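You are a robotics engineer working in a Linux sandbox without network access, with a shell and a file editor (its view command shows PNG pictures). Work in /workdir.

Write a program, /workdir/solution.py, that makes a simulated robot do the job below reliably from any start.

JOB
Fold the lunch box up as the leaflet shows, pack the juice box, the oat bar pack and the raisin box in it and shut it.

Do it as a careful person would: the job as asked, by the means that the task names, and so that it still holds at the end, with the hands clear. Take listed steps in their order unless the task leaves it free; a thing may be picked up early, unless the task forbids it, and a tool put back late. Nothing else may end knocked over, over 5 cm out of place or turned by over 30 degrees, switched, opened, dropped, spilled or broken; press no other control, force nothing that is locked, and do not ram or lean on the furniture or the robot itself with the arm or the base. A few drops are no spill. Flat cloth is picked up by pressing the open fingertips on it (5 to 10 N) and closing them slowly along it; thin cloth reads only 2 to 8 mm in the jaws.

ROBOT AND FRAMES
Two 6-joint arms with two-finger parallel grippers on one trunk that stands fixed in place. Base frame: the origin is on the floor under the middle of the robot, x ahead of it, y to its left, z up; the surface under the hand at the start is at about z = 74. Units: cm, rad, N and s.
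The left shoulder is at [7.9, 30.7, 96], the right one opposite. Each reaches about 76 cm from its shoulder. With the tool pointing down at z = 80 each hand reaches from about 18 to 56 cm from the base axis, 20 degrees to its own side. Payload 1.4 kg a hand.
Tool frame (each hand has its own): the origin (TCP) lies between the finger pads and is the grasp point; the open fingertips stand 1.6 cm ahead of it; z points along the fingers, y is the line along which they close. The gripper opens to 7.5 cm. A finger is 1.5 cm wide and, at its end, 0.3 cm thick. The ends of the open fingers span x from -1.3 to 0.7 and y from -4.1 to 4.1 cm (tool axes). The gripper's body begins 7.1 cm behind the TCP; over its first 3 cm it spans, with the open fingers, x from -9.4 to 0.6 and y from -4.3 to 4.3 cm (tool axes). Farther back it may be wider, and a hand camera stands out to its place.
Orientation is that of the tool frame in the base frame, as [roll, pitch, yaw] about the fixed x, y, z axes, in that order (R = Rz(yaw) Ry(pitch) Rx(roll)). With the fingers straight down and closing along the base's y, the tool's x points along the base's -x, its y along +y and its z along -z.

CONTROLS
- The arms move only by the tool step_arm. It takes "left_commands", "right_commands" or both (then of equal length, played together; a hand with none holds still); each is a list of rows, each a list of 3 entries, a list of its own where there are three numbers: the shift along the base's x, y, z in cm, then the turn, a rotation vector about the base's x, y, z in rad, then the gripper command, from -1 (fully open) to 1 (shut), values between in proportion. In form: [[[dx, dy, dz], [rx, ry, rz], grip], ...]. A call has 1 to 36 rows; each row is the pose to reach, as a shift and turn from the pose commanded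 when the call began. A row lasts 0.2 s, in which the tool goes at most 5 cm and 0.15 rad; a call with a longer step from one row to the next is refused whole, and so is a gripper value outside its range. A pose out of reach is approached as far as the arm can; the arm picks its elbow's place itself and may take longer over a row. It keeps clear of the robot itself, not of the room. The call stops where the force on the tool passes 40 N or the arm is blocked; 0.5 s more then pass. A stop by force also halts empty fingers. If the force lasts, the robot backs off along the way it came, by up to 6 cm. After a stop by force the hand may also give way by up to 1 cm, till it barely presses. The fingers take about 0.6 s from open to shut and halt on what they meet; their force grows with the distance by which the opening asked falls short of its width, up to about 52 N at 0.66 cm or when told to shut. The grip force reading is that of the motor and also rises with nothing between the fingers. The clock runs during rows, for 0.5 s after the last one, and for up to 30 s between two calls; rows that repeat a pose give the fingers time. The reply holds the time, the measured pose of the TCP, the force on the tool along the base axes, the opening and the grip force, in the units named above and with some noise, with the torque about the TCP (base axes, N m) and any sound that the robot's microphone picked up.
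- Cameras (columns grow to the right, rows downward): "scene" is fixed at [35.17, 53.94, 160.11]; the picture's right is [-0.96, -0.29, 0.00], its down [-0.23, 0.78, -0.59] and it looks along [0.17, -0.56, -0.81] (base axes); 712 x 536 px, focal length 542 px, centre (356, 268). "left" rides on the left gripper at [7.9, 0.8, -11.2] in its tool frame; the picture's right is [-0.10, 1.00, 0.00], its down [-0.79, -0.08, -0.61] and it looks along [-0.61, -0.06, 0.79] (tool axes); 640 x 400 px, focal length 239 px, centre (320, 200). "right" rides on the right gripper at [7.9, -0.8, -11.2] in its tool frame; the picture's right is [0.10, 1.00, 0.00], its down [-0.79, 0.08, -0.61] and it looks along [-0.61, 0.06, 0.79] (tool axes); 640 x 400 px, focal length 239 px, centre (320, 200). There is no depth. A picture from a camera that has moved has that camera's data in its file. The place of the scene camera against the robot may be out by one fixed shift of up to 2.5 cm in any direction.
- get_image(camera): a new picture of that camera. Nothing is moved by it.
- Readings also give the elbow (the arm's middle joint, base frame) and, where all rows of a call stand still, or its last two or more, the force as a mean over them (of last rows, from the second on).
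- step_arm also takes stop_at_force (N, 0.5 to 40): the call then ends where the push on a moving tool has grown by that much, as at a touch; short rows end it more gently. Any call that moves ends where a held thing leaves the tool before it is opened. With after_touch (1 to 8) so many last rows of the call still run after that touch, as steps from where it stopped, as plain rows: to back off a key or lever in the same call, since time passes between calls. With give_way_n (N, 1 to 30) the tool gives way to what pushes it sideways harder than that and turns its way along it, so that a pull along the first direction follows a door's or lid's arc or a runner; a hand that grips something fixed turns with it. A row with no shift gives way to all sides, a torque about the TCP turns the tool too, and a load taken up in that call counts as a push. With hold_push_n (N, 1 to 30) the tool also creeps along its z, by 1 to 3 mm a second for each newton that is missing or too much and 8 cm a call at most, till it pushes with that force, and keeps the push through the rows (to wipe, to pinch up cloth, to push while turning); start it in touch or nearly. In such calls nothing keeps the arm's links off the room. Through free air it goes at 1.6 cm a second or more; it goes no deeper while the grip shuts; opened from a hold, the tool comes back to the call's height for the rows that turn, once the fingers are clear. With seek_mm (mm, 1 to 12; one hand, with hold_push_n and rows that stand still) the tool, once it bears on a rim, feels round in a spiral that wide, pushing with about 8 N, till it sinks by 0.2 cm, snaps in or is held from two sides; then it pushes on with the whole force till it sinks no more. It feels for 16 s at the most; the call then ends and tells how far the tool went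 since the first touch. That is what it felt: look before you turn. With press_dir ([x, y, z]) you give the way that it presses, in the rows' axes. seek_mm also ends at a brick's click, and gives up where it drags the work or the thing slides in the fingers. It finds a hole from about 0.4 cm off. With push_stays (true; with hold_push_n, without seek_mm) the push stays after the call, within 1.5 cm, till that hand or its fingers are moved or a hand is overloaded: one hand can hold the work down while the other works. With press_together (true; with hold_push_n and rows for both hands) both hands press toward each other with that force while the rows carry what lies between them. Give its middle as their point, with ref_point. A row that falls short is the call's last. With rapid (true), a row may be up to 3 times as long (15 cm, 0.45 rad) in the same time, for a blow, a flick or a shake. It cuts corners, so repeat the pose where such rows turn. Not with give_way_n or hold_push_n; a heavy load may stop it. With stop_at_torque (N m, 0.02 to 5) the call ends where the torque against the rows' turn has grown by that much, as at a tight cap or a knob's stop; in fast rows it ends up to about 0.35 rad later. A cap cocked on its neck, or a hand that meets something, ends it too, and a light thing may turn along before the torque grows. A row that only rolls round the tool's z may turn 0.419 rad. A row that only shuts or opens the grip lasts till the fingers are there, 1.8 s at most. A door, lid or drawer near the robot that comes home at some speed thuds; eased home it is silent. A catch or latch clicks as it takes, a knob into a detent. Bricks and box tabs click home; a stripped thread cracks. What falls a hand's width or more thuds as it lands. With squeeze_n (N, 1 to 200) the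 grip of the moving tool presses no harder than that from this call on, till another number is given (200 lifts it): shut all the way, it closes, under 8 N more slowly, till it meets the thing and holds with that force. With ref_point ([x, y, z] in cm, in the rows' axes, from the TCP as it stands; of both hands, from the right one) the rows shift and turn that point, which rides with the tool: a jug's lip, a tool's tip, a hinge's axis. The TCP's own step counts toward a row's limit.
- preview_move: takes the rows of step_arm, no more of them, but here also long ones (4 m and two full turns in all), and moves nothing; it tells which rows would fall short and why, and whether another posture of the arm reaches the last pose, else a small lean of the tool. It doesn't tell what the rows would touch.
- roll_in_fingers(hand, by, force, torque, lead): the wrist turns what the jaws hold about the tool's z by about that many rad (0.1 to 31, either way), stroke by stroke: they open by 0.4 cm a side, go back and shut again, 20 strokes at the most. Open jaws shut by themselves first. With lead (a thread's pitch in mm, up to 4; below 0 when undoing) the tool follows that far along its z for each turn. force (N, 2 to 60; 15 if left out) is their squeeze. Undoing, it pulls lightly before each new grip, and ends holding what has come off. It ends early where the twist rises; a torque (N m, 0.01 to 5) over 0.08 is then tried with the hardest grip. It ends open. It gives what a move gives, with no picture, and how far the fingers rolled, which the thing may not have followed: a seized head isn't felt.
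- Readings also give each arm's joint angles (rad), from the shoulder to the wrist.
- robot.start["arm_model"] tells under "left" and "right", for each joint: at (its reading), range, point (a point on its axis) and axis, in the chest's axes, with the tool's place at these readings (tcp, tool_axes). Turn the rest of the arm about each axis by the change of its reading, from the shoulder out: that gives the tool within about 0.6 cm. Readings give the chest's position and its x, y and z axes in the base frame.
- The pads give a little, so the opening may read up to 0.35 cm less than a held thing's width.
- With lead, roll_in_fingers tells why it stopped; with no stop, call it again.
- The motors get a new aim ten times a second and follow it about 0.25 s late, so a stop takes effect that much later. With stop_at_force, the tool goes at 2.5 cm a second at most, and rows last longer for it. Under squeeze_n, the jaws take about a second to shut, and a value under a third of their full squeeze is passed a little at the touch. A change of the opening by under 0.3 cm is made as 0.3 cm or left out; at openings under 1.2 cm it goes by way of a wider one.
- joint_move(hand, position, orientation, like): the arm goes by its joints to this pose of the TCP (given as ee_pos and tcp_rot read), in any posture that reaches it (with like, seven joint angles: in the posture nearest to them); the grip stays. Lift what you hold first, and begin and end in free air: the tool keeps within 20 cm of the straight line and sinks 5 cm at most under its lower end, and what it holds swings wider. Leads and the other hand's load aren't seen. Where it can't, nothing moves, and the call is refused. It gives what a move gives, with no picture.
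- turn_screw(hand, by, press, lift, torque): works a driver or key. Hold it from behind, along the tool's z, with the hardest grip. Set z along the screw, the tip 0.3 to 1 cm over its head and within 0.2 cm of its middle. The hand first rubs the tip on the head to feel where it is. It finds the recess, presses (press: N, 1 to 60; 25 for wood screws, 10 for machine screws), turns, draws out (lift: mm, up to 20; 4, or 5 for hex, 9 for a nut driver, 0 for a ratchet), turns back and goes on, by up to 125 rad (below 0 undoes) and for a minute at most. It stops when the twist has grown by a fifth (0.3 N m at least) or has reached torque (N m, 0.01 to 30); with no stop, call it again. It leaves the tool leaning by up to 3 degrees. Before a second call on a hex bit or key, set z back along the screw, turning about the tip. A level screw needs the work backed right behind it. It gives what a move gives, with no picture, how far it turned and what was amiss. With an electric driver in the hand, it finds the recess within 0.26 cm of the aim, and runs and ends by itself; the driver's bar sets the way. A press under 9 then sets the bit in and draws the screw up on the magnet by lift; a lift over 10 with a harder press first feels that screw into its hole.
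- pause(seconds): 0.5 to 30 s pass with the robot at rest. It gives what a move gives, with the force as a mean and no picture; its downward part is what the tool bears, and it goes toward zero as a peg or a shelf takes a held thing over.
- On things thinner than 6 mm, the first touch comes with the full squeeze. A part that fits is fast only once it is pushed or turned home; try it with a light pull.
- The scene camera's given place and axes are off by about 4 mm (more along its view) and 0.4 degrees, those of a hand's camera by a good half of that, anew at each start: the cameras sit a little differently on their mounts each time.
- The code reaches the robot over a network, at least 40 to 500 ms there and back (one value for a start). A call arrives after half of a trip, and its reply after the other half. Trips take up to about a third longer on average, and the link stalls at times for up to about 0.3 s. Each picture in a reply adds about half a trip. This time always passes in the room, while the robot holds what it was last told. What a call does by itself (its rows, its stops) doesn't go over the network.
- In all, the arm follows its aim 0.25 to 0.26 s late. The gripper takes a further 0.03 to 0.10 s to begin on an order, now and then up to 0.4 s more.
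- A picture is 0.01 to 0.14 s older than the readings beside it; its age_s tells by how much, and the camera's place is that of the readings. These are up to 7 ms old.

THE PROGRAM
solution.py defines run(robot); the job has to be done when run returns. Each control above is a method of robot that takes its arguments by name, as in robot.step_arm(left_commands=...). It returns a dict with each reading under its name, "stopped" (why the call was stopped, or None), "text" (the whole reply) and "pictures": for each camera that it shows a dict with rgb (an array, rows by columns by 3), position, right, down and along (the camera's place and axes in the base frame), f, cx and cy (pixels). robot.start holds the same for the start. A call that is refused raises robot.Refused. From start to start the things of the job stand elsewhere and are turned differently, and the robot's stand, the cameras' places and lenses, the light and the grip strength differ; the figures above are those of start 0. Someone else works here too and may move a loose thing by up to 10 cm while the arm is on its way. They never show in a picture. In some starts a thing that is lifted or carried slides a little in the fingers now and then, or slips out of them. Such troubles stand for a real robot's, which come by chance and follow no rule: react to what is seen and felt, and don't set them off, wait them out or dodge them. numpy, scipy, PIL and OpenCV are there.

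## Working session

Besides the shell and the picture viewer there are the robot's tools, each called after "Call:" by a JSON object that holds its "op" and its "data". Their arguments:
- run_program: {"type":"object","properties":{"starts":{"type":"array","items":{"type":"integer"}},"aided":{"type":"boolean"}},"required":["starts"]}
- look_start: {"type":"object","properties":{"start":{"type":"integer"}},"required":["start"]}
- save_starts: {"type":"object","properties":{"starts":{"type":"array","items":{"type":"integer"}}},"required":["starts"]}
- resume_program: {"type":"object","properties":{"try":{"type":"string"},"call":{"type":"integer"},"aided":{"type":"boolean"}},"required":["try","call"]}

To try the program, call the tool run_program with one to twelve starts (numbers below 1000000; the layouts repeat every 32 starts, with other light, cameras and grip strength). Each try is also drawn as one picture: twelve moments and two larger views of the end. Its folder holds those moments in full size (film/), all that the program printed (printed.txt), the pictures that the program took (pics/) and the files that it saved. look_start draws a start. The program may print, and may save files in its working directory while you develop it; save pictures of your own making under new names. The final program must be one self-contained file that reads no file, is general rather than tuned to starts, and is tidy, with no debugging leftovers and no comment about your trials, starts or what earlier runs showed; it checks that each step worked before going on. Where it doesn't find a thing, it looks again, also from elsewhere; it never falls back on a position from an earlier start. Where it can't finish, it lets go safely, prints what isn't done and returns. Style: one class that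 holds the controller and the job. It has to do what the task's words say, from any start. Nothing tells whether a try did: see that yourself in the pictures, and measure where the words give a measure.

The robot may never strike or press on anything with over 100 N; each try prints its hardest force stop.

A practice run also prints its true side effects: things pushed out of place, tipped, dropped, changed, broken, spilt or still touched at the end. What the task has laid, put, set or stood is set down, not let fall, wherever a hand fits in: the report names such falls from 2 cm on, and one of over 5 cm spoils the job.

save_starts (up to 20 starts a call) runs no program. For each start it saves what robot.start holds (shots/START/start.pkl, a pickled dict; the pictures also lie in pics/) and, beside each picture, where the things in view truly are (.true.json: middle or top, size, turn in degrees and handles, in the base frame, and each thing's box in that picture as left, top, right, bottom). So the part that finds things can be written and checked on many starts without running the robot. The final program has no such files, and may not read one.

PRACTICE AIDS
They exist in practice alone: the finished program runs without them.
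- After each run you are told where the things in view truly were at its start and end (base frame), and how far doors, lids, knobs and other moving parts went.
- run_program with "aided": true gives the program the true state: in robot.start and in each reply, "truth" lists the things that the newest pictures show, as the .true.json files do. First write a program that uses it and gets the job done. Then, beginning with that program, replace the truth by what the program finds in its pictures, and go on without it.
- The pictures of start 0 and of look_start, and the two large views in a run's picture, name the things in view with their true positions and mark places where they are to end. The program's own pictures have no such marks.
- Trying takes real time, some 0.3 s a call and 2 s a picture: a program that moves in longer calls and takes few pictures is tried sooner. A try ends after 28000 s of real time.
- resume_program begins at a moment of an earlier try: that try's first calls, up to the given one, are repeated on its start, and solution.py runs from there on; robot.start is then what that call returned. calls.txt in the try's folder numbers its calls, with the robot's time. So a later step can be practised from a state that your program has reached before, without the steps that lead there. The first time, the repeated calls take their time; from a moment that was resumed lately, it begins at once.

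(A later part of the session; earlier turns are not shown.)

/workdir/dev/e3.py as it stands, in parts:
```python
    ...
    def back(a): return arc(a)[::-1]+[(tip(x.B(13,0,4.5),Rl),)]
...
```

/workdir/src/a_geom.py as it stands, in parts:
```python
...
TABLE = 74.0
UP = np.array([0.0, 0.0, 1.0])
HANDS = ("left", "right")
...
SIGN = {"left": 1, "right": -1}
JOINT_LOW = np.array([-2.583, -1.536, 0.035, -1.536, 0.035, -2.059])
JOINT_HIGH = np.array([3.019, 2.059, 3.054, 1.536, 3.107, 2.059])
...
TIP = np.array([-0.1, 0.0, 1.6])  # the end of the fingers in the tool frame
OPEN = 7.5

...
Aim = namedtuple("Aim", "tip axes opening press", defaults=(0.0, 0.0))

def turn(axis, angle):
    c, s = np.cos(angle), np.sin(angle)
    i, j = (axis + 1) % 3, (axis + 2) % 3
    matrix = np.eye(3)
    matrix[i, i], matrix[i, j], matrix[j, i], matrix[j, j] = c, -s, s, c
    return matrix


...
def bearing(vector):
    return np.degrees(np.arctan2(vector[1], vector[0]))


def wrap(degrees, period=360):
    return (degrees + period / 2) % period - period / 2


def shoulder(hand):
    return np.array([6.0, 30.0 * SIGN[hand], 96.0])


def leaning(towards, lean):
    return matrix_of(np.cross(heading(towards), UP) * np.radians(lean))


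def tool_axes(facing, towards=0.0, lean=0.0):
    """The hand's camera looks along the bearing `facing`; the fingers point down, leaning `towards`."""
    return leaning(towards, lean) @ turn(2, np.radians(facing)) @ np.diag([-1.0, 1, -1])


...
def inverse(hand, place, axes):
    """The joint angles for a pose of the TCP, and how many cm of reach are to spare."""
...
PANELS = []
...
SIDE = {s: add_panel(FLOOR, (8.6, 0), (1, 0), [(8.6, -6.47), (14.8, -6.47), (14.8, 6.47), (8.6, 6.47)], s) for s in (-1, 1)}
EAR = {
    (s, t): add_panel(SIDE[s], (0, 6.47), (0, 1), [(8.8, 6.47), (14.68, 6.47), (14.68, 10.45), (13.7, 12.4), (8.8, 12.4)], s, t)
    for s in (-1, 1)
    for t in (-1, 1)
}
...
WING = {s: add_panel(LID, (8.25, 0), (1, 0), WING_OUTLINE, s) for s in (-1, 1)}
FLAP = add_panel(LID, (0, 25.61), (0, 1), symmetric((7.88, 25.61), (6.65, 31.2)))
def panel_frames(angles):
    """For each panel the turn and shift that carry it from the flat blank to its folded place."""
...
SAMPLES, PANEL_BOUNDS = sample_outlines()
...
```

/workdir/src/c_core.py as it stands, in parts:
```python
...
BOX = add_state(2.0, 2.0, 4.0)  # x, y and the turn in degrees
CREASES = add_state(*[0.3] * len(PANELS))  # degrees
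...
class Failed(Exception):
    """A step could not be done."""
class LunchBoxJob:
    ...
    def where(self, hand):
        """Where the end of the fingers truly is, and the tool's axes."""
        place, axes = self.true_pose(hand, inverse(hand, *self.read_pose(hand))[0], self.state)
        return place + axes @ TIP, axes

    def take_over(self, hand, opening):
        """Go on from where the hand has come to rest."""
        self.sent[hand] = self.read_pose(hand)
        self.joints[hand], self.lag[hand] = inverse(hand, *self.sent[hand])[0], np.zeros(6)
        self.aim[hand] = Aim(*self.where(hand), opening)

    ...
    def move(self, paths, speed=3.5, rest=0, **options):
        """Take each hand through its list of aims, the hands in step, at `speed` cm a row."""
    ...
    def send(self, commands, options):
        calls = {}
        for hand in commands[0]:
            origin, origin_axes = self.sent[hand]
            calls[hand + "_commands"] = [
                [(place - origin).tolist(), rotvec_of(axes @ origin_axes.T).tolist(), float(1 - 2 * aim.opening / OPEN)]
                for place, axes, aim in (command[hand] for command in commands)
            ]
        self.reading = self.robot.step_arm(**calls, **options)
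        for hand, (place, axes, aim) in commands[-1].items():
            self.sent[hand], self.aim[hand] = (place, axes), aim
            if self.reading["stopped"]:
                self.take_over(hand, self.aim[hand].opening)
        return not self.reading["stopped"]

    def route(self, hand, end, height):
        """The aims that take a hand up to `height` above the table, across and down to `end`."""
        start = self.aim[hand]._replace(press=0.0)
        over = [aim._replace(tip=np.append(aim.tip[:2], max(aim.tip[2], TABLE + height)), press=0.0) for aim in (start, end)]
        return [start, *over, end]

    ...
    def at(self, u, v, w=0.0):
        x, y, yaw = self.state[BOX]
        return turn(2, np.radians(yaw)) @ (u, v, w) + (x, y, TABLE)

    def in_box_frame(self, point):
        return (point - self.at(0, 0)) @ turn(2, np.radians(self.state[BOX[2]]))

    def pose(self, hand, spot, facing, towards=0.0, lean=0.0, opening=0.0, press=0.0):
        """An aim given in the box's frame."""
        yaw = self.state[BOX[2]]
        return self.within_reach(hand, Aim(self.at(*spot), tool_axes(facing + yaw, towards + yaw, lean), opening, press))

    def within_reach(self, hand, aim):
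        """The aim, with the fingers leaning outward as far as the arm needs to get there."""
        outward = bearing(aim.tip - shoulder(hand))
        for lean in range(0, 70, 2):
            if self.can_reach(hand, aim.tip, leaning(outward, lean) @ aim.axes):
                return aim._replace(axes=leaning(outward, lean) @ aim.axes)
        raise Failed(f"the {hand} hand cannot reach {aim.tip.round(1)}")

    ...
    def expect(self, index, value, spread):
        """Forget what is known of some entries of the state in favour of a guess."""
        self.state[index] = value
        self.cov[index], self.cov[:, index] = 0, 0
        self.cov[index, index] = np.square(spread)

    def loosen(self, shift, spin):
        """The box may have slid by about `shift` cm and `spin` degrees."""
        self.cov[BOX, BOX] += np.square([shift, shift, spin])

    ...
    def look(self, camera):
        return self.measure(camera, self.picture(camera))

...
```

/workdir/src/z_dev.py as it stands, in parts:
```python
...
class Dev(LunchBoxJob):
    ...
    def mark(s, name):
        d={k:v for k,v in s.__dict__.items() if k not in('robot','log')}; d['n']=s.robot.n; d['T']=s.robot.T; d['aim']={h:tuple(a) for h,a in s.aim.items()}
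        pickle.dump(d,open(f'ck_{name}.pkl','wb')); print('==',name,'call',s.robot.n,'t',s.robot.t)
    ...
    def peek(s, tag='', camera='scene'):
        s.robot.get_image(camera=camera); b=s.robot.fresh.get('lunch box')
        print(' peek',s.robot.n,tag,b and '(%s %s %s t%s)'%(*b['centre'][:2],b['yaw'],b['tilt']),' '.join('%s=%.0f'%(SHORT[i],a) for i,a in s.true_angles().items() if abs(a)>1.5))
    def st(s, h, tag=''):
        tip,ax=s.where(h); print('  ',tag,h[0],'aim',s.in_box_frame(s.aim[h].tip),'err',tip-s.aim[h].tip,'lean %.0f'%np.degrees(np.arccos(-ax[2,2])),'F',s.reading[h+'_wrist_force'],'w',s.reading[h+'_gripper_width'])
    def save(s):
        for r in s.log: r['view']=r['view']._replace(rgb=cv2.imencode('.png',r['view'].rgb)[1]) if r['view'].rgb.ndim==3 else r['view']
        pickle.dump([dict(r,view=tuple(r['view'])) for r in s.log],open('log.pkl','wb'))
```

```bash
cd /workdir
cat > src/e_fold.py <<'E'
    # ------------------------------------------------------------ folding

    def other(self, hand):
        return HANDS[hand == "left"]

    def holding_pose(self, hand, u, v):
        """Fingertips on the card at (u, v), with the hand leaning back to its own side."""
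        return self.pose(hand, (u, v, 0.25), -25 * SIGN[hand], -65 * SIGN[hand], 30)

    def hold(self, spots, height=9):
        """Press the card down, each hand at its spot."""
        aims = {hand: self.holding_pose(hand, *spot) for hand, spot in spots.items()}
        self.move({hand: self.route(hand, aim._replace(tip=aim.tip + 1.5 * UP), height) for hand, aim in aims.items()})
        self.move({hand: [aim, aim._replace(press=HOLD)] for hand, aim in aims.items()}, speed=1)

    def let_go(self, hands, height=9):
        lifted = {hand: self.aim[hand]._replace(press=0.0) for hand in hands}
        self.move({hand: [aim, aim._replace(tip=np.append(aim.tip[:2], TABLE + height))] for hand, aim in lifted.items()}, speed=2)

    def slide(self, spots, place, spin):
        """With both hands on `spots`, bring the box's origin to `place` and turn it by `spin` degrees."""
        self.hold(spots)
        origin, paths = self.at(0, 0), {}
        middle = np.mean([self.aim[hand].tip for hand in spots], 0)
        goal = np.append(place, TABLE) + turn(2, np.radians(spin)) @ (middle - origin)
        for hand in spots:
            aim, paths[hand] = self.aim[hand], []
            for part in np.linspace(0.2, 1, 5):
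                tip = middle + part * (goal - middle) + turn(2, np.radians(part * spin)) @ (aim.tip - middle)
                paths[hand].append(self.within_reach(hand, aim._replace(tip=tip)))
        self.move(paths, speed=1.2)
        self.let_go(spots, 4)
        self.state[BOX] = (*place, wrap(self.state[BOX[2]] + spin))
        self.loosen(1.2, 4)

    def swing(self, hand, panel, along, radius, angle, outside=0.3):
        """The spot (box frame) beside a flat-lying hinge, `angle` degrees round it."""
        _, hinge, outward, _ = PANELS[panel]
        c, s = np.cos(np.radians(angle)), np.sin(np.radians(angle))
        return (*(hinge + along * np.abs(outward[::-1]) + (radius * c + outside) * outward), radius * s - 0.2)

    def raise_panel(self, hand, panel, along, length, angle, facing):
        """Push on a flat panel's edge, lift it by friction and carry it round its hinge."""

        def aim(radius, angle):
            return self.pose(hand, self.swing(hand, panel, along, radius, angle), facing)

        start = aim(length + 1.3, 0)
        self.move({hand: self.route(hand, start._replace(tip=start.tip + 5 * UP), 9)}, rest=2)
        self.look(hand)
        start = aim(length + 1.3, 0)
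        self.move({hand: [start._replace(tip=start.tip + 1.2 * UP)]})
        arc = [aim(length - 1.3, a) for a in np.linspace(8, angle, int(angle / 10))]
        self.move({hand: [start, aim(length - 1.0, 0)] + arc}, speed=0.5, rest=3)
        return arc

E
sed -i 's/^OPEN = 7.5/OPEN = 7.5\nHOLD = 12.0  # N with which a hand holds the card down/' src/a_geom.py
cat > dev/f2.py <<'E'
def run(robot):
    j=Dev(robot,'/workdir/runs/013_start22/ck_cal.pkl'); j.use_truth=True
    try:
        j.slide({'left':(0,11),'right':(0,-4)},(38,10),-13); j.look('left'); j.look('right')
        j.let_go(['right'],10)
        j.hold({'left':(-4,4)}); j.st('left')
        j.mark('pos')
        for s in(1,-1):
            if s<0: j.let_go(['left'],3); j.hold({'left':(3,4)},3); j.st('left')
            arc=j.raise_panel('right',SIDE[s],-3,6.2,137,90); j.st('right'); j.st('left'); j.peek('held','right')
            j.robot.pause(seconds=5)
            out=j.pose('right',j.swing('right',SIDE[s],-3,7.5,45),90)
            j.move({'right':arc[:5:-1]+[out,out._replace(tip=out.tip+5*UP)]},speed=1.5); j.loosen(.3,1); j.look('right'); j.peek()
        j.mark('sides')
    finally: j.save()
E
./mk f2
```

```text
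(no output)
```

Call:
{"op": "resume_program", "data": {"try": "013_start22", "call": 20, "aided": true}}

```text
start 22: the program ran to its end; ended at 122 s after 32 calls; force stops 0; side effects: lunch box is still touched; picture: runs/014_start22/film.png
truly, at the start (base frame, cm): lunch box middle [38.9, 14.1, 74.1], turned 13.0 degrees; juice box middle [52.2, -18.5, 75.5], turned -35.0 degrees; lunch box inside top [38.9, 14.2, 74.2], turned 13.0 degrees; oat bar pack middle [36.4, -24.3, 74.9], turned -127.0 degrees; raisin box middle [22.9, -16.9, 75.0], turned 37.0 degrees; lunch box left side middle [27.5, 11.4, 74.1], turned to -0.0 degrees (shut 90.0, open 0.0); lunch box left front ear middle [29.6, 2.3, 74.1], turned to -0.0 degrees (shut 90.0, open 0.0); lunch box left back ear middle [25.4, 20.6, 74.1], turned to 0.0 degrees (shut 90.0, open 0.0); lunch box front wall middle [41.1, 4.5, 74.1], turned to -0.0 degrees (shut 90.0, open 0.0); lunch box back wall middle [36.7, 23.6, 74.1], turned to -0.0 degrees (shut 90.0, open 0.0); lunch box wall top middle [41.9, 1.2, 74.1], turned to -0.0 degrees (shut 90.0, open 0.0); lunch box inner wall middle [42.6, -2.0, 74.1], turned to -0.0 degrees (shut 90.0, open 0.0); lunch box right side middle [50.3, 16.7, 74.1], turned to -0.0 degrees (shut 90.0, open 0.0); lunch box left lid wing middle [24.2, 30.8, 74.1], turned to 0.0 degrees (shut 90.0, open 0.0); lunch box lid middle [34.6, 32.8, 74.1], turned to 0.0 degrees (shut 90.0, open 0.0); lunch box right front ear middle [52.4, 7.5, 74.1], turned to -0.0 degrees (shut 90.0, open 0.0)
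truly, at the end (base frame, cm): lunch box middle [38.7, 11.7, 74.1], turned 8.0 degrees; juice box middle [52.2, -18.5, 75.5], turned -35.0 degrees; lunch box inside top [38.7, 11.8, 74.2], turned 8.0 degrees; oat bar pack middle [36.4, -24.3, 74.9], turned -127.0 degrees; raisin box middle [22.9, -16.9, 75.0], turned 37.0 degrees; lunch box back wall middle [37.3, 21.4, 74.1], turned to 0.1 degrees (shut 90.0, open 0.0); lunch box right back ear middle [48.9, 22.7, 74.1], turned to 0.1 degrees (shut 90.0, open 0.0); lunch box right side middle [50.3, 13.3, 74.1], turned to 0.1 degrees (shut 90.0, open 0.0); lunch box lid middle [36.0, 30.7, 74.1], turned to -0.0 degrees (shut 90.0, open 0.0); lunch box front wall middle [40.1, 1.9, 74.1], turned to -0.0 degrees (shut 90.0, open 0.0); lunch box left side middle [27.1, 10.0, 74.1], turned to 0.6 degrees (shut 90.0, open 0.0); lunch box left back ear middle [25.8, 19.3, 74.1], turned to 0.1 degrees (shut 90.0, open 0.0); lunch box left front ear middle [28.5, 0.7, 74.1], turned to -0.0 degrees (shut 90.0, open 0.0); lunch box right lid wing middle [46.4, 32.6, 74.1], turned to 0.1 degrees (shut 90.0, open 0.0); lunch box right front ear middle [51.6, 4.0, 74.1], turned to -0.0 degrees (shut 90.0, open 0.0); lunch box wall top middle [40.6, -1.4, 74.1], turned to 0.0 degrees (shut 90.0, open 0.0)
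truly, parts that move: lunch box left side turns from 90 (shut) to 0 (open) degrees: -0 at the start, -0 to 0.7 on the way, 0.6 at the end; lunch box left front ear turns from 90 (shut) to 0 (open) degrees: -0 at the start, -0 to -0 on the way, -0 at the end; lunch box left back ear turns from 90 (shut) to 0 (open) degrees: 0 at the start, 0 to 0.1 on the way, 0.1 at the end; lunch box front wall turns from 90 (shut) to 0 (open) degrees: -0 at the start, -0 to -0 on the way, -0 at the end; lunch box back wall turns from 90 (shut) to 0 (open) degrees: -0 at the start, -0.1 to 0.1 on the way, 0.1 at the end; lunch box wall top turns from 90 (shut) to 0 (open) degrees: -0 at the start, -0 to -0 on the way, 0 at the end; lunch box inner wall turns from 90 (shut) to 0 (open) degrees: -0 at the start, -0 to -0 on the way, -0 at the end; lunch box right side turns from 90 (shut) to 0 (open) degrees: -0 at the start, -0 to 0.1 on the way, 0.1 at the end
 look 25 l 147/179 box [38.8 11.8  7.9] (38.7 11.7 8.0 t0) 
 look 26 r 152/196 box [38.8 11.7  8.2] (38.7 11.7 8.0 t0) 
    l aim [-4.    4.    0.25] err [-0.23  0.21 -0.03] lean 29 F [2.4, 0.1, 13.7] w 0.0
== pos call 29 t 66.9
 look 31 r 95/121 box [39.1 11.8  8.3] (38.7 11.7 8.0 t0) 
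    r aim [ 5.32 -3.    3.14] err [1.13 0.25 1.16] lean 20 F [3.8, 1.4, 2.3] w 0.0
    l aim [-4.22  3.96  0.25] err [-0.11  0.16 -0.05] lean 29 F [-0.6, 0.0, 14.0] w 0.0
 peek 35 held (38.7 11.7 8.0 t0) 
 look 38 r 85/115 box [39.2 11.8  8.2] (38.7 11.7 8.0 t0) 
 peek 39  (38.7 11.7 8.0 t0) 
    l aim [3.   4.   0.25] err [-0.16  0.22 -0.12] lean 29 F [0.6, -0.9, 12.9] w 0.0
 look 44 r 80/94 box [39.1 11.8  8.2] (38.7 11.7 8.0 t0) 
   ! 46 {'right hand out of reach, approached as far as the arm can': 'row 22 (row 22: the arm would meet the other arm; short by 0.6 cm and 0.0 rad)'}
    r aim [-5.32 -3.    3.14] err [-5.66 -0.75  0.99] lean 1 F [-1.5, -1.8, -0.3] w 0.0
    l aim [3.14 4.01 0.25] err [-0.19  0.2  -0.12] lean 29 F [1.0, -1.0, 13.4] w 0.0
 peek 48 held (38.7 11.7 8.0 t0) 
 look 51 r 120/134 box [38.9 11.8  8.3] (38.7 11.7 8.0 t0) 
 peek 52  (38.7 11.7 8.0 t0) 
== sides call 52 t 120.4
```

View /workdir/runs/014_start22/film.png

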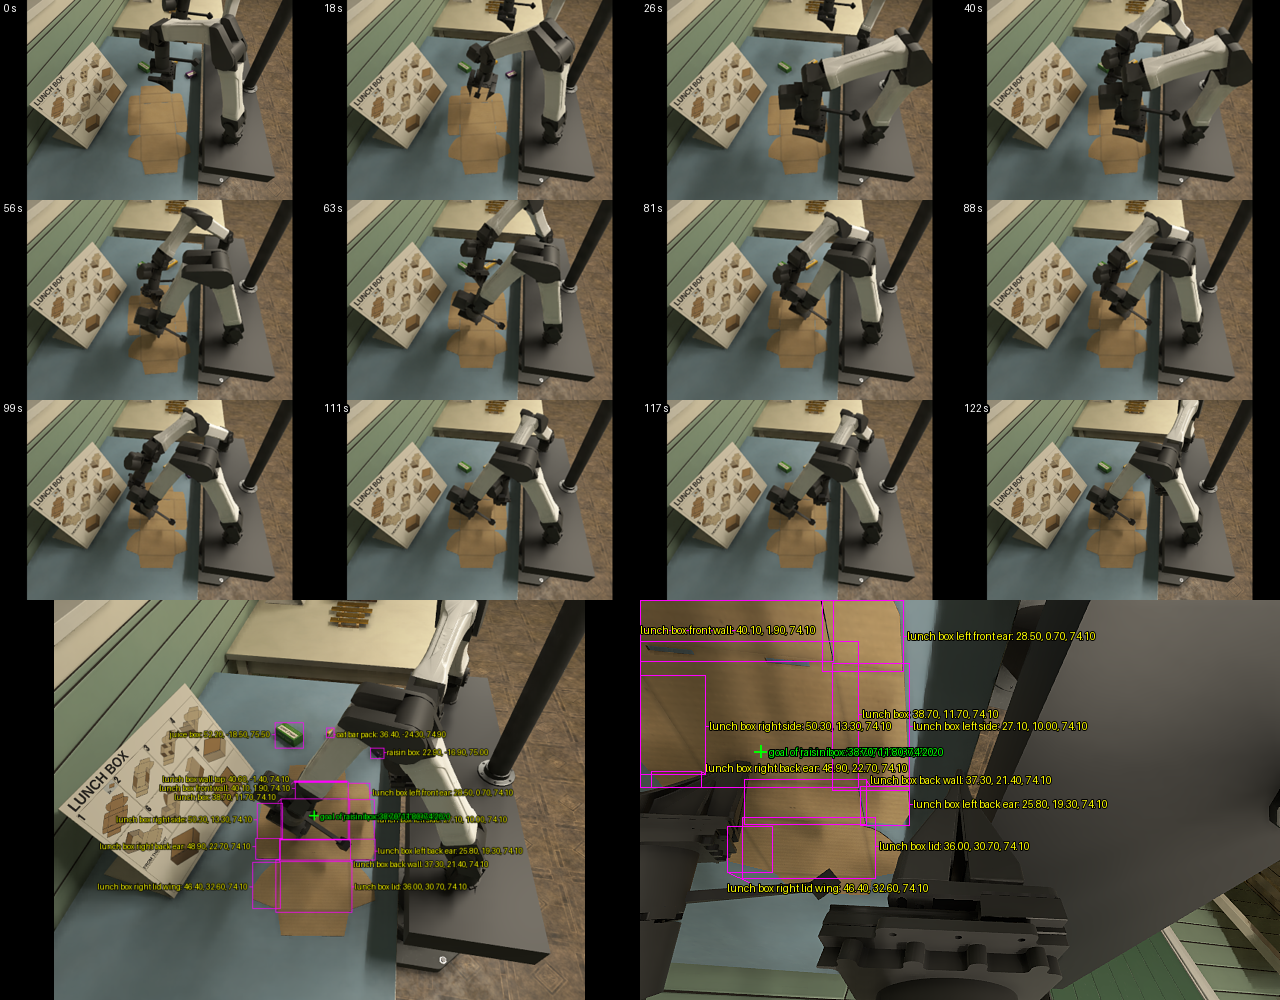

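```bash
cd /workdir && cat runs/014_start22/calls.txt | tail -34 | cut -c1-170; ls runs/014_start22/pics runs/014_start22/film
```

```text
19 44.9 s get_image
20 49.0 s step_arm
21 53.8 s step_arm
22 55.6 s step_arm
23 57.4 s step_arm
24 59.1 s step_arm
25 59.3 s get_image
26 60.4 s get_image
27 62.8 s step_arm
28 65.2 s step_arm
29 66.9 s step_arm
30 71.1 s step_arm
31 71.3 s get_image
32 73.4 s step_arm
33 81.4 s step_arm
34 82.4 s step_arm
35 82.6 s get_image
36 88.4 s pause
37 92.0 s step_arm
38 92.2 s get_image
39 93.1 s get_image
40 95.0 s step_arm
41 96.9 s step_arm
42 98.7 s step_arm
43 102.4 s step_arm
44 102.7 s get_image
45 104.6 s step_arm
46 109.8 s step_arm
47 110.8 s step_arm
48 111.0 s get_image
49 116.8 s pause
50 120.4 s step_arm
51 120.6 s get_image
52 121.8 s get_image
runs/014_start22/film:
00_0s.png
01_18s.png
02_26s.png
03_40s.png
04_56s.png
05_63s.png
06_81s.png
07_88s.png
08_99s.png
09_111s.png
10_117s.png
11_122s.png

runs/014_start22/pics:
033_left.json
033_left.png
034_right.json
034_right.png
041_right.json
041_right.png
046_right.json
046_right.png
050_right.json
050_right.png
051_scene.json
051_scene.png
057_right.json
057_right.png
063_right.json
063_right.png
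067_right.json
067_right.png
068_scene.json
068_scene.png
```

```bash
cd /workdir && cat > dev/coll.py <<'E'
import numpy as np
exec(open('/workdir/src/a_geom.py').read())
def links(hand,q):
    s=SIGN[hand];R=turn(2,-s*q[0]);p=shoulder(hand)+2*R[:,0];out=[p]
    for a,l in((q[1],(0,0,26.4)),(q[2]-np.pi/2,(24.5,0,6)),(q[3],(7.4,0,0))):
        R=R@turn(1,a);p=p+R@l;out.append(p)
    return out,R
def spheres(hand,aim,part='all'):
    tip,A,op=aim[:3];p=tip-A@TIP;q,_=inverse(hand,p,A);L,R4=links(hand,q);S=[]
    for h,fl,th in((.3,-.9,.3),(1,-1.7,.42),(2,-2.7,.6),(3,-3.7,.9),(4,-4.8,1.3),(5,-6.5,1.8),(6,-9.4,2.4)):
        for sg in(-1,1):
            for x in np.linspace(.3,fl+.2,2+int(-fl)):
                f=(x-fl)/(.5-fl)
                for y in(.15,max(.15,th*(.35+.65*f)-.2)): S.append([x,sg*(op/2+y),1.6-h,.2])
    for x in np.linspace(-8.4,-.4,5):
        for y in(-3.5,0,3.5):
            for h in(8.7,10.7):S.append([x,y,1.6-h,1.])
    for h in(12,14,16):S.append([-4.4,0,1.6-h,3.3])
    for x in(0,2,4,6):S.append([x,0,-12,1.2])
    S.append([8.2,0,-12,1.9])
    S=np.array(S,float);S[:,:3]=S[:,:3]@A.T+p
    E=[[*(L[3]+R4[:,2]*d),3.4] for d in(-3,0,3.6)]+[[*(L[2]+(L[3]-L[2])*f),4.] for f in(0,.5)]+[[*(L[1]+(L[2]-L[1])*f),3.8] for f in np.linspace(0,1,8)]+[[*(L[0]+(L[1]-L[0])*f),4.] for f in np.linspace(0,1,6)]
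    return np.vstack([S,E])
def gap(a,b,which=False):
    D=np.linalg.norm(a[:,None,:3]-b[None,:,:3],axis=2)-a[:,None,3]-b[None,:,3]
    if which: i,j=np.unravel_index(D.argmin(),D.shape);return D.min(),i-len(a),j-len(b)
    return D.min()
def reachable(hand,tip,A):
    q,sp=inverse(hand,tip-A@TIP,A);return sp>1 and(q>JOINT_LOW+.08).all() and(q<JOINT_HIGH-.08).all()
def pose(hand,box,spot,facing,towards=0,lean=0,op=0):
    tip=turn(2,np.radians(box[2]))@spot+(box[0],box[1],TABLE);A=tool_axes(facing+box[2],towards+box[2],lean);o=bearing(tip-shoulder(hand))
    for l in range(0,70,2):
        if reachable(hand,tip,leaning(o,l)@A):return Aim(tip,leaning(o,l)@A,op,l)
    return None
def card_gap(S,box,angles,panels):
    T,sh=panel_frames(np.array(angles,float));P=(S[:,:3]-(box[0],box[1],TABLE))@turn(2,np.radians(box[2]));out=[]
    for i in panels:
        p=(P-sh[i])@T[i];b=PANEL_BOUNDS[i];e=np.maximum(0,-(p[:,:2]@b[:,:2].T+b[:,2]).min(1));out.append((np.hypot(e,p[:,2])-S[:,3]).min())
    return np.array(out)
if __name__=='__main__':
    box=(39,11.8,8.2)
    L=spheres('left',pose('left',box,(3,4,.25),-25,-65,30))
    for u,w in((-12.5,2),(-11,3.9),(-10,4.4),(-8,4.7),(-5.3,3.1)):print(u,gap(L,spheres('right',pose('right',box,(u,-3,w),90)),True))
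    L=spheres('left',pose('left',box,(-4,4,.25),-25,-65,30))
    for u,w in((10,4.4),(8,4.7),(5.3,3.1)):print(u,gap(L,spheres('right',pose('right',box,(u,-3,w),90)),True))
E
python3 dev/coll.py; ./mont 14 2 1 41 46 57 63
```

```text
-12.5 (np.float64(5.163630320727018), np.int64(-20), np.int64(-57))
-11 (np.float64(4.697444653353042), np.int64(-16), np.int64(-17))
-10 (np.float64(3.85679754993633), np.int64(-16), np.int64(-17))
-8 (np.float64(2.4683356806143437), np.int64(-16), np.int64(-17))
-5.3 (np.float64(-0.32303370388301067), np.int64(-32), np.int64(-57))
10 (np.float64(1.7269955737047256), np.int64(-55), np.int64(-53))
8 (np.float64(0.6817944822866004), np.int64(-57), np.int64(-47))
5.3 (np.float64(-1.426048796804386), np.int64(-57), np.int64(-47))
```

View /workdir/dev/v.png

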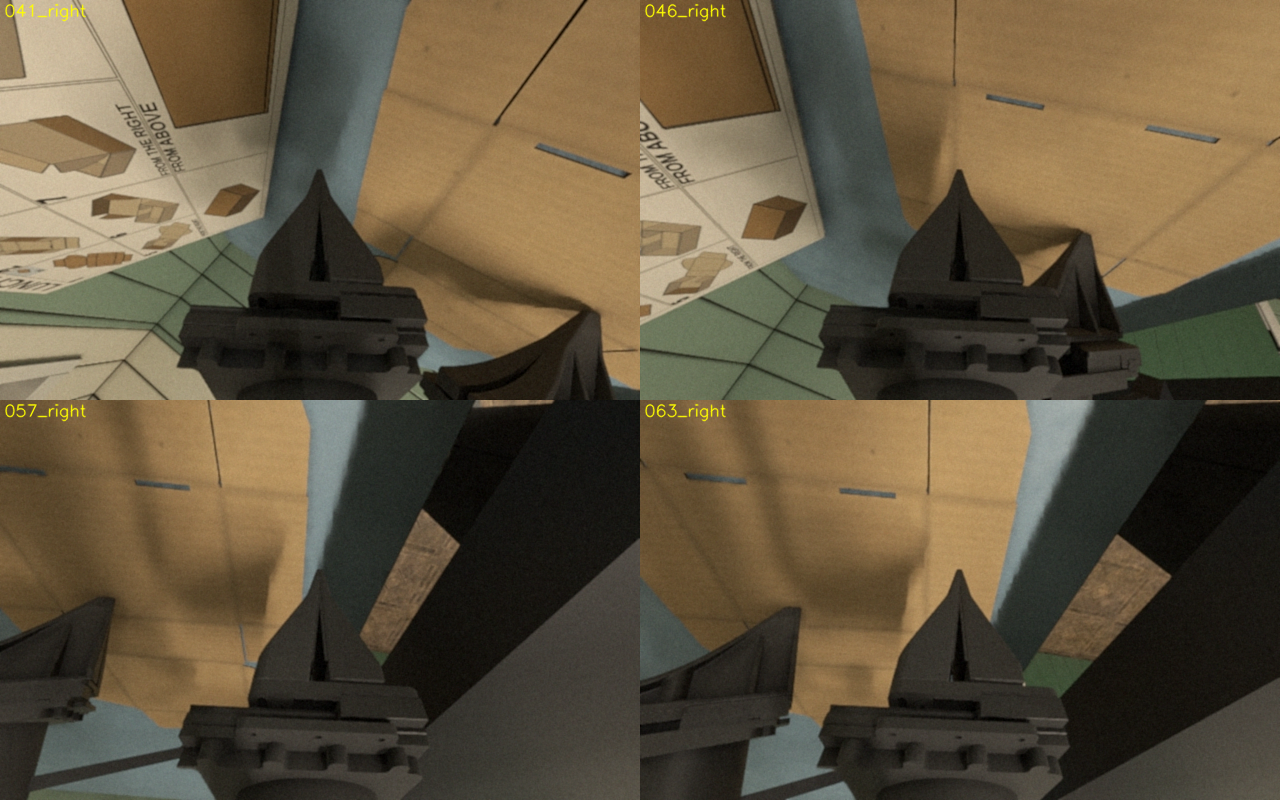

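```bash
cd /workdir && python3 - <<'E'
s=open('src/c_core.py').read()
s=s.replace('''        for hand, (place, axes, aim) in commands[-1].items():
            self.sent[hand], self.aim[hand] = (place, axes), aim
            if self.reading["stopped"]:
                self.take_over(hand, self.aim[hand].opening)
        return not self.reading["stopped"]''','''        cut_short = bool(self.reading["stopped"]) or any("out of reach" in key for key in self.reading)
        for hand, (place, axes, aim) in commands[-1].items():
            self.sent[hand], self.aim[hand] = (place, axes), aim
            if cut_short:
                self.take_over(hand, aim.opening)
        return not cut_short''')
open('src/c_core.py','w').write(s)
E
cat > dev/f2.py <<'E'
def run(robot):
    j=Dev(robot,'/workdir/runs/014_start22/ck_pos.pkl'); j.use_truth=True
    try:
        j.let_go(['left'],3); j.hold({'left':(4,10)},3)
        h='right'
        for z,press,push in((-.1,0,1.),(-.1,2,1.),(-.1,2,1.6)):
            A=lambda r,a,p=0,dz=0:j.pose(h,np.add(j.swing(h,SIDE[-1],-3,r,a),(0,0,dz+.2+z)),90,press=p)
            j.move({h:j.route(h,A(7.5,0,0,3),5)},rest=2); j.look(h)
            j.move({h:[A(7.5,0,0,1.2)]});j.move({h:[A(7.5,0,press)]},speed=.5); j.st(h,'down')
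            j.move({h:[A(6.2-push,0,press)]},speed=.5); j.st(h,'pushed'); j.peek('',h)
            j.move({h:[A(6.2-push-.2,a) for a in(6,12,18)]},speed=.5); j.st(h,'lifted'); j.peek('',h)
            j.move({h:[A(7.5,18)]})
    finally: j.save()
E
./mk f2
```

```text
(no output)
```

Call:
{"op": "resume_program", "data": {"try": "014_start22", "call": 29, "aided": true}}

```text
start 22: the program ran to its end; ended at 106 s after 30 calls; force stops 0; side effects: lunch box back is still touched; picture: runs/015_start22/film.png
truly, at the start (base frame, cm): lunch box middle [38.9, 14.1, 74.1], turned 13.0 degrees; juice box middle [52.2, -18.5, 75.5], turned -35.0 degrees; lunch box inside top [38.9, 14.2, 74.2], turned 13.0 degrees; oat bar pack middle [36.4, -24.3, 74.9], turned -127.0 degrees; raisin box middle [22.9, -16.9, 75.0], turned 37.0 degrees; lunch box left side middle [27.5, 11.4, 74.1], turned to -0.0 degrees (shut 90.0, open 0.0); lunch box left front ear middle [29.6, 2.3, 74.1], turned to -0.0 degrees (shut 90.0, open 0.0); lunch box left back ear middle [25.4, 20.6, 74.1], turned to 0.0 degrees (shut 90.0, open 0.0); lunch box front wall middle [41.1, 4.5, 74.1], turned to -0.0 degrees (shut 90.0, open 0.0); lunch box back wall middle [36.7, 23.6, 74.1], turned to -0.0 degrees (shut 90.0, open 0.0); lunch box wall top middle [41.9, 1.2, 74.1], turned to -0.0 degrees (shut 90.0, open 0.0); lunch box inner wall middle [42.6, -2.0, 74.1], turned to -0.0 degrees (shut 90.0, open 0.0); lunch box right side middle [50.3, 16.7, 74.1], turned to -0.0 degrees (shut 90.0, open 0.0); lunch box left lid wing middle [24.2, 30.8, 74.1], turned to 0.0 degrees (shut 90.0, open 0.0); lunch box lid middle [34.6, 32.8, 74.1], turned to 0.0 degrees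 (shut 90.0, open 0.0); lunch box right front ear middle [52.4, 7.5, 74.1], turned to -0.0 degrees (shut 90.0, open 0.0)
truly, at the end (base frame, cm): lunch box middle [38.9, 11.6, 74.1], turned 9.0 degrees; juice box middle [52.2, -18.5, 75.5], turned -35.0 degrees; lunch box inside top [38.9, 11.8, 74.2], turned 9.0 degrees; oat bar pack middle [36.4, -24.3, 74.9], turned -127.0 degrees; lunch box back wall middle [37.4, 21.3, 74.1], turned to -0.0 degrees (shut 90.0, open 0.0); lunch box left side middle [27.3, 9.8, 74.1], turned to 0.1 degrees (shut 90.0, open 0.0); lunch box right back ear middle [49.0, 22.8, 74.2], turned to 1.1 degrees (shut 90.0, open 0.0); lunch box left front ear middle [28.8, 0.5, 74.1], turned to -0.0 degrees (shut 90.0, open 0.0); lunch box lid middle [35.9, 30.7, 74.1], turned to 0.1 degrees (shut 90.0, open 0.0); lunch box right lid wing middle [46.3, 32.7, 74.1], turned to 0.1 degrees (shut 90.0, open 0.0); lunch box left back ear middle [25.9, 19.1, 74.1], turned to 0.8 degrees (shut 90.0, open 0.0); lunch box right side middle [50.5, 13.5, 74.1], turned to 0.1 degrees (shut 90.0, open 0.0); lunch box left lid wing middle [25.4, 29.4, 74.1], turned to 0.2 degrees (shut 90.0, open 0.0); lunch box lid flap middle [34.5, 39.6, 74.1], turned to -0.0 degrees (shut 90.0, open 0.0); lunch box front wall middle [40.4, 1.9, 74.1], turned to 0.0 degrees (shut 90.0, open 0.0); lunch box wall top middle [41.0, -1.3, 74.1], turned to -0.0 degrees (shut 90.0, open 0.0)
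truly, parts that move: lunch box left side turns from 90 (shut) to 0 (open) degrees: -0 at the start, -0 to 6 on the way, 0.1 at the end; lunch box left front ear turns from 90 (shut) to 0 (open) degrees: -0 at the start, -0 to -0 on the way, -0 at the end; lunch box left back ear turns from 90 (shut) to 0 (open) degrees: 0 at the start, 0 to 0.8 on the way, 0.8 at the end; lunch box front wall turns from 90 (shut) to 0 (open) degrees: -0 at the start, -0 to -0 on the way, 0 at the end; lunch box back wall turns from 90 (shut) to 0 (open) degrees: -0 at the start, -0.1 to 0.7 on the way, -0 at the end; lunch box wall top turns from 90 (shut) to 0 (open) degrees: -0 at the start, -0 to -0 on the way, -0 at the end; lunch box inner wall turns from 90 (shut) to 0 (open) degrees: -0 at the start, -0 to -0 on the way, 0 at the end; lunch box right side turns from 90 (shut) to 0 (open) degrees: -0 at the start, -0 to 0.1 on the way, 0.1 at the end
 look 34 r 93/113 box [38.8 11.7  8.2] (38.7 11.7 8.0 t0) 
   down r aim [-16.4  -3.   -0.1] err [-0.08  0.08  0.05] lean 0 F [0.1, -1.1, 2.2] w 0.0
   pushed r aim [-14.1  -3.   -0.1] err [-0.67 -0.09  0.04] lean 1 F [-2.4, -1.9, 0.6] w 0.0
 peek 38  (38.7 11.7 8.0 t0) 
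   lifted r aim [-13.66  -3.     1.45] err [-0.21 -0.04 -0.23] lean 1 F [-2.0, -3.6, -0.4] w 0.0
 peek 40  (38.7 11.7 8.0 t0) 
 look 43 r 93/112 box [38.8 11.7  8.2] (38.7 11.7 8.0 t0) 
   down r aim [-16.4  -3.   -0.1] err [-0.21 -0.06  0.03] lean 0 F [-0.3, -1.7, 2.3] w 0.0
   pushed r aim [-14.1  -3.   -0.1] err [-1.51 -0.3   0.06] lean 3 F [-4.5, -2.9, 2.6] w 0.0
 peek 47  (38.7 11.7 8.0 t0) 
   lifted r aim [-13.66  -3.     1.45] err [-0.23 -0.09 -0.13] lean 1 F [-0.3, -0.6, 0.0] w 0.0
 peek 49  (38.8 11.7 9.0 t0) 
 look 52 r 95/120 box [38.8 11.7  8.3] (38.8 11.7 9.0 t0) 
   down r aim [-16.4  -3.   -0.1] err [-0.23 -0.04  0.03] lean 0 F [-0.3, -1.3, 2.9] w 0.0
   pushed r aim [-13.5  -3.   -0.1] err [-1.54 -0.36  0.04] lean 3 F [-3.7, -3.1, 2.0] w 0.0
 peek 56  (38.8 11.7 9.0 t0) 
   lifted r aim [-13.08  -3.     1.26] err [-1.42 -0.55 -0.49] lean 3 F [-1.8, -0.3, -1.5] w 0.0
 peek 58  (38.9 11.6 9.0 t1) S-=6
```

```bash
cd /workdir && cat > dev/opt.py <<'E'
import sys,itertools;sys.path.insert(0,'dev')
from coll import *
def swing(panel,along,r,a):
    _,h,o,_=PANELS[panel];c,s=np.cos(np.radians(a)),np.sin(np.radians(a));return(*(h+along*np.abs(o[::-1])+(r*c+.3)*o),r*s)
def ang(**k):
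    a=np.zeros(15)
    for i,v in k['d'].items():a[i]=v
    return a
def search(name,work,path,boxes,states,us,vs,top=4,facings=(-60,-30,0,30,60),leans=(25,35,45),tows=(20,45,70,90,110)):
    pin=HANDS[work=='left'];sg=SIGN[work];res=[]
    W=[[pose(work,b,*p) for p in path] for b in boxes];print(name,'work extra lean',[max(w.press for w in ws) for ws in W])
    W=[np.vstack([spheres(work,w) for w in ws]) for ws in W]
    arm=[np.where(w[:,3]>3.35)[0] for w in W]
    for u,v,f,t,l in itertools.product(us,vs,facings,tows,leans):
        g=[]
        for b,w,ar in zip(boxes,W,arm):
            a=pose(pin,b,(u,v,.25),f*sg,t*sg,l)
            if a is None or a.press>4: g=None;break
            S=spheres(pin,a);A=S[:,3]>3.35
            g.append([gap(S,w),min(gap(S[A],w),gap(S,w[ar]))-3,min(card_gap(S,b,ang(d=d),[k for k in range(1,15) if k in d or PANELS[k].parent in d]).min() for d in states)+1.5,(S[:,2]-S[:,3]-TABLE)[np.linalg.norm(S[:,:3]-a.tip,axis=1)>4].min()+1])
        if g: g=np.min(g,0);res.append((min(g.min(),3.5)-l*.02,u,v,f*sg,t*sg,l,g.round(1)))
    for r in sorted(res,key=lambda r:-r[0])[:top]:print('   ',r[1:])
if __name__=='__main__':
  for s in(1,-1):
    path=[(swing(SIDE[s],3,r,a),-90) for r,a in((7.5,0),(4.9,60),(4.9,100),(4.9,137))]
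    search('side%d'%s,'left',path,[(34 if s>0 else 37,18,0),(42,18,0)],[{SIDE[s]:a,SIDE[-s]:78*(s<0)+.1} for a in(100,137)],(-2*s,-4*s,0),(-5,))
E
time python3 dev/opt.py
```

```text
side1 work extra lean [0, 4]
    (-4, -5, -30, 45, 35, array([3.2, 3.8, 4.9, 3.7]))
    (-4, -5, 60, 20, 45, array([4.8, 3.9, 3.8, 3.2]))
    (-4, -5, -30, 20, 45, array([4.1, 6.6, 3.9, 3.1]))
    (-4, -5, -30, 70, 35, array([3.5, 2.9, 3. , 3.1]))
side-1 work extra lean [0, 0]
    (4, -5, 30, 70, 45, array([3. , 3.8, 3.1, 3.2]))
    (4, -5, 60, 90, 35, array([2.9, 2.4, 2.7, 3.8]))
    (4, -5, 60, 90, 45, array([3.6, 3.5, 2.3, 3.3]))
    (0, -5, 60, 110, 45, array([2.3, 3.3, 2.4, 3.1]))
real	0m17.097s
user	0m13.407s
sys	0m3.658s
```

```bash
cd /workdir && cat > dev/opt2.py <<'E'
from opt import *
EARP=[(2.8,5.2,4.1),(0,5,2.4),(-3.8,2.6,2.2),(-4.2,1,2.2),(-3.8,-1,1.6),(-1.8,-3.2,.2)]
for t,work,y in((1,'left',18),(-1,'right',3)):
  for s in(1,-1):
    path=[((s*(8.6+(a+b)/2),t*(6.47+e),3.8),-90*t,-90*t,30,b-a) for a,e,b in EARP]
    search('ear%d %d'%(s,t),work,path,[(35,y,0),(42,y,0)],[{SIDE[1]:90,SIDE[-1]:90}],(-2*s,-4*s,0),(-5*t,-2*t),top=3,tows=(45,70,90,110))
path=[((0,v,w),0,90,l,o) for v,w,l,o in((-21,0,0,0),(-6,11,0,0),(-6.5,6,20,7.5),(-6.5,2,0,7.5))]
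search('front','right',path,[(35,3,0),(42,3,0)],[{SIDE[1]:90,SIDE[-1]:90,EAR[1,1]:90,EAR[-1,1]:90}],(-3,0,3),(3,5),top=6,tows=(45,70,90,110))
for s in(1,-1):
    path=[(swing(WING[s],21.5,r,a),-90,-90,20) for r,a in((7.5,0),(4.3,60),(4.3,100),(4.3,175))]
    search('wing%d'%s,'left',path,[(35 if s>0 else 37,3,0),(42,3,0)],[{WING[s]:a,WING[-s]:90*(s<0)+.1,SIDE[1]:90,SIDE[-1]:90,EAR[1,1]:90,EAR[-1,1]:90} for a in(100,175)],(-2*s,-4*s,0),(14.5,),top=3)
path=[(swing(FLAP,0,r,a),0,-90,l) for r,a,l in((7.5,0,0),(4.3,60,0),(4.3,100,10),(4.3,175,15))]
search('flap','left',path,[(35,3,0),(42,3,0)],[{WING[1]:100,WING[-1]:100,SIDE[1]:90,SIDE[-1]:90,EAR[1,1]:90,EAR[-1,1]:90}],(-3,0,3),(14.5,),top=3)
E
cd dev; time python3 opt2.py
```

```text
ear1 1 work extra lean [0, 0]
    (-2, -5, 0, 70, 25, array([3.8, 3.7, 3.8, 4.2]))
    (-4, -5, 0, 70, 25, array([4.6, 4.3, 4.4, 4.2]))
    (-4, -5, 0, 90, 25, array([4.3, 3.6, 4.8, 3.7]))
ear-1 1 work extra lean [0, 0]
    (2, -5, 60, 70, 25, array([4.1, 3.8, 4.9, 4.4]))
    (2, -5, 60, 90, 25, array([5.4, 5.8, 3.5, 4.2]))
    (4, -5, 60, 70, 25, array([5.7, 5.1, 3.6, 4.4]))
ear1 -1 work extra lean [0, 0]
    (-2, 5, 0, -70, 25, array([3.8, 4.4, 3.8, 4.2]))
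    (-4, 5, 0, -70, 25, array([4.6, 4.8, 4.4, 4.2]))
    (-4, 5, 0, -90, 25, array([4.3, 4.1, 4.8, 3.7]))
ear-1 -1 work extra lean [0, 0]
    (2, 5, -60, -70, 25, array([4.1, 3.8, 4.9, 4.4]))
    (2, 5, -60, -90, 25, array([5.7, 5.2, 3.5, 4.3]))
    (4, 5, -60, -70, 25, array([5.8, 4.5, 3.6, 4.4]))
front work extra lean [0, 0]
    (0, 5, 60, -90, 25, array([6.1, 6.1, 2.4, 2.5]))
    (0, 5, 60, -70, 25, array([6.6, 7. , 2.3, 2.8]))
    (0, 5, 30, -70, 45, array([ 7.3, 11.5,  2.6,  2.6]))
    (0, 5, 30, -70, 35, array([ 6.9, 10. ,  2.4,  3.1]))
    (0, 5, 30, -70, 25, array([5.5, 7.9, 2.2, 3.5]))
    (0, 3, -30, -70, 35, array([3.1, 3.2, 2.2, 3.8]))
wing1 work extra lean [0, 0]
    (-4, 14.5, 60, 20, 45, array([3.8, 3.9, 3.7, 3.2]))
    (-4, 14.5, 0, 20, 45, array([3.2, 4.6, 2.8, 3.4]))
    (-4, 14.5, 60, 45, 45, array([3. , 5. , 2.7, 3.3]))
wing-1 work extra lean [0, 0]
    (2, 14.5, 0, 70, 25, array([1.5, 4.2, 1.8, 4. ]))
    (0, 14.5, 30, 90, 35, array([2.1, 4.9, 1.5, 3.7]))
    (4, 14.5, 0, 45, 35, array([1.5, 3.2, 2.3, 3.7]))
flap work extra lean [0, 0]
    (0, 14.5, 0, 45, 25, array([3.4, 4.9, 3.4, 4.2]))
    (3, 14.5, 0, 45, 25, array([3.3, 4.6, 3.2, 4.1]))
    (-3, 14.5, -30, 20, 25, array([4.5, 5.1, 3.1, 4.2]))
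real	1m34.121s
user	1m16.748s
sys	0m17.518s
```

```bash
cd /workdir && cat > src/e_fold.py <<'E'
    # ------------------------------------------------------------ holding and sliding the card

    def hold(self, holds, force=HOLD, height=9):
        """Press the card down. For each hand: u, v, and its facing, lean bearing and lean as for the right hand."""
        aims = {}
        for hand, (u, v, facing, towards, lean) in holds.items():
            aims[hand] = self.pose(hand, (u, v, 0.3), -SIGN[hand] * facing, -SIGN[hand] * towards, lean)
        self.move({hand: self.route(hand, raised(aim, 1.5), height) for hand, aim in aims.items()})
        self.move({hand: [aim, aim._replace(press=force)] for hand, aim in aims.items()}, speed=1)

    def let_go(self, hands, height=9):
        aims = {hand: self.aim[hand]._replace(press=0.0) for hand in hands}
        self.move({hand: [aim, raised(aim, TABLE + height - aim.tip[2])] for hand, aim in aims.items()}, speed=2)

    def slide(self, spots, place, spin):
        """With both hands on `spots`, bring the box's origin to `place` and turn it by `spin` degrees."""
        self.hold({hand: (*spot, 10, 65, 25) for hand, spot in spots.items()}, 6.0)
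        origin, paths = self.at(0, 0), {}
        before = np.array([self.where(hand)[0] for hand in HANDS])
        middle = before.mean(0)
        goal = np.append(place, TABLE) + turn(2, np.radians(spin)) @ (middle - origin)
        for hand in HANDS:
            aim, paths[hand] = self.aim[hand], []
            for part in np.linspace(0.2, 1, 5):
                tip = middle + part * (goal - middle) + turn(2, np.radians(part * spin)) @ (aim.tip - middle)
                paths[hand].append(self.within_reach(hand, aim._replace(tip=tip)))
        self.move(paths, speed=1.2)
        self.st('left'); self.st('right'); self.peek()
        self.move({hand: [self.aim[hand]._replace(press=force) for force in (4, 3, 2, 1.5, 1, 0.5)] for hand in HANDS})
        self.st('left'); self.st('right'); self.peek()
        self.let_go(spots, 8)
        self.state[BOX] = (*place, wrap(self.state[BOX[2]] + spin))
        self.loosen(1.2, 4)

    # ------------------------------------------------------------ folding

    @staticmethod
    def swing(panel, along, radius, angle):
        """The spot (box frame) for a fingertip `angle` degrees round a hinge that lies on the table."""
        _, hinge, outward, _ = PANELS[panel]
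        c, s = np.cos(np.radians(angle)), np.sin(np.radians(angle))
        return (*(hinge + along * np.abs(outward[::-1]) + (radius * c + 0.3) * outward), radius * s - 0.1)

    def catch_edge(self, hand, panel, along, length, posture):
        """Push on a flat panel's edge, so that friction lifts it with the fingers."""

        def aim(radius, angle=0, press=0.0):
            return self.pose(hand, self.swing(panel, along, radius, angle), *posture, press=press)

        for attempt in range(4):
            self.move({hand: self.route(hand, raised(aim(length + 1), 6), 9)}, rest=2)
            self.look(hand)
            push, press = length - 1.9, 1.0 + attempt
            self.move({hand: [raised(aim(length + 1), 1.2)]})
            easing = [aim(push, 0, force) for force in np.arange(press, 0, -0.4)] + [aim(push, a) for a in (0, 1.5, 3, 5, 8, 12, 17, 23)]
            self.move({hand: [aim(length + 1), aim(length + 1, 0, press)] + easing}, speed=0.5)
            held_back = (self.in_box_frame(self.where(hand)[0]) - self.in_box_frame(self.aim[hand].tip))[:2] @ PANELS[panel].outward
            self.st(hand, 'caught %.2f' % held_back); self.peek('', hand)
            if held_back > 0.7:
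                return
            self.loosen(0.3, 1)
        raise Failed("a panel's edge could not be lifted")

    def crease(self, hand, panel, along, length, angle, posture, wait):
        """Lift a flat panel, carry it `angle` degrees round its hinge and let it spring back."""

        def aim(radius, angle):
            return self.pose(hand, self.swing(panel, along, radius, angle), *posture)

        self.catch_edge(hand, panel, along, length, posture)
        arc = [aim(length - 1.6, a) for a in np.linspace(30, angle, int(angle / 12))]
        self.move({hand: arc}, speed=0.7, rest=int(5 * wait))
        self.st(hand); self.peek('held', hand)
        clear = aim(length + 1.5, 0.55 * angle - 30)
        self.move({hand: arc[: len(arc) // 3 : -1] + [clear, raised(clear, 5)]}, speed=1.5, rest=2)
        self.expect(CREASES[panel], 0.57 * angle, 8)
        self.loosen(0.3, 1)
        self.look(hand)

    def fold_ear(self, hand, s, t, gap):
        """One finger sweeps the ear round; the other backs the side, and the two close to `gap`."""

        def aim(inner, beyond, outer):
            spot = s * (8.6 + (inner + outer) / 2), t * (6.47 + beyond), 3.8
            return self.pose(hand, spot, -90 * t, -90 * t, 30, outer - inner)

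        self.move({hand: self.route(hand, raised(aim(3.0, 5.2, 4.4), 6), 9)}, rest=2)
        self.look(hand)
        sweep = [aim(*step) for step in ((3.0, 5.2, 4.4), (0.5, 5.1, 2.4), (-2.0, 4.4, 2.3), (-3.7, 2.8, 2.3), (-4.2, 1.0, 2.3), (-3.9, -1.0, 1.8))]
        self.move({hand: sweep[:1]})
        for a in sweep[1:]:
            self.move({hand: [a]}, speed=0.7); self.peek('', hand)
        self.move({hand: [aim(-3.2, -2.4, 1.0), aim(0.2 - gap, -3.0, 0.2)]}, speed=0.7, rest=5)
        self.st(hand); self.peek('pinched', hand)
        self.move({hand: [aim(-3.2, -2.4, 1.4)] + sweep[:1:-1] + [aim(-1.0, 6.5, 2.3), raised(aim(-1.0, 6.5, 2.3), 6)]}, speed=1.5, rest=2)
        self.expect(CREASES[EAR[s, t]], 85, 10)
        self.cov[CREASES[SIDE[s]], CREASES[SIDE[s]]] += 5**2
        self.loosen(0.2, 1)
        self.look(hand)

E
python3 - <<'E'
s=open('/workdir/src/a_geom.py').read()
s=s.replace('''def turn(axis, angle):''','''def raised(aim, height):
    return aim._replace(tip=aim.tip + height * UP)


def turn(axis, angle):''').replace("HOLD = 12.0","HOLD = 16.0")
open('/workdir/src/a_geom.py','w').write(s)
E
cat > dev/f2.py <<'E'
def run(robot):
    j=Dev(robot,'/workdir/runs/013_start22/ck_cal.pkl'); j.use_truth=True
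    try:
        j.slide({'left':(0,11),'right':(0,-4)},(37,18),-13); j.look('left'); j.look('right')
        j.hold({'right':(-4,-5,-15,55,35)})
        j.mark('pos')
        j.crease('left',SIDE[1],3,6.2,137,(-90,),3)
        j.let_go(['right'],3); j.hold({'right':(4,-5,60,80,35)},height=3)
        j.crease('left',SIDE[-1],3,6.2,137,(-90,),3)
        j.mark('sides')
        j.fold_ear('left',-1,1,2.0)
        j.peek()
    finally: j.save()
E
./mk f2
```

```text
(no output)
```

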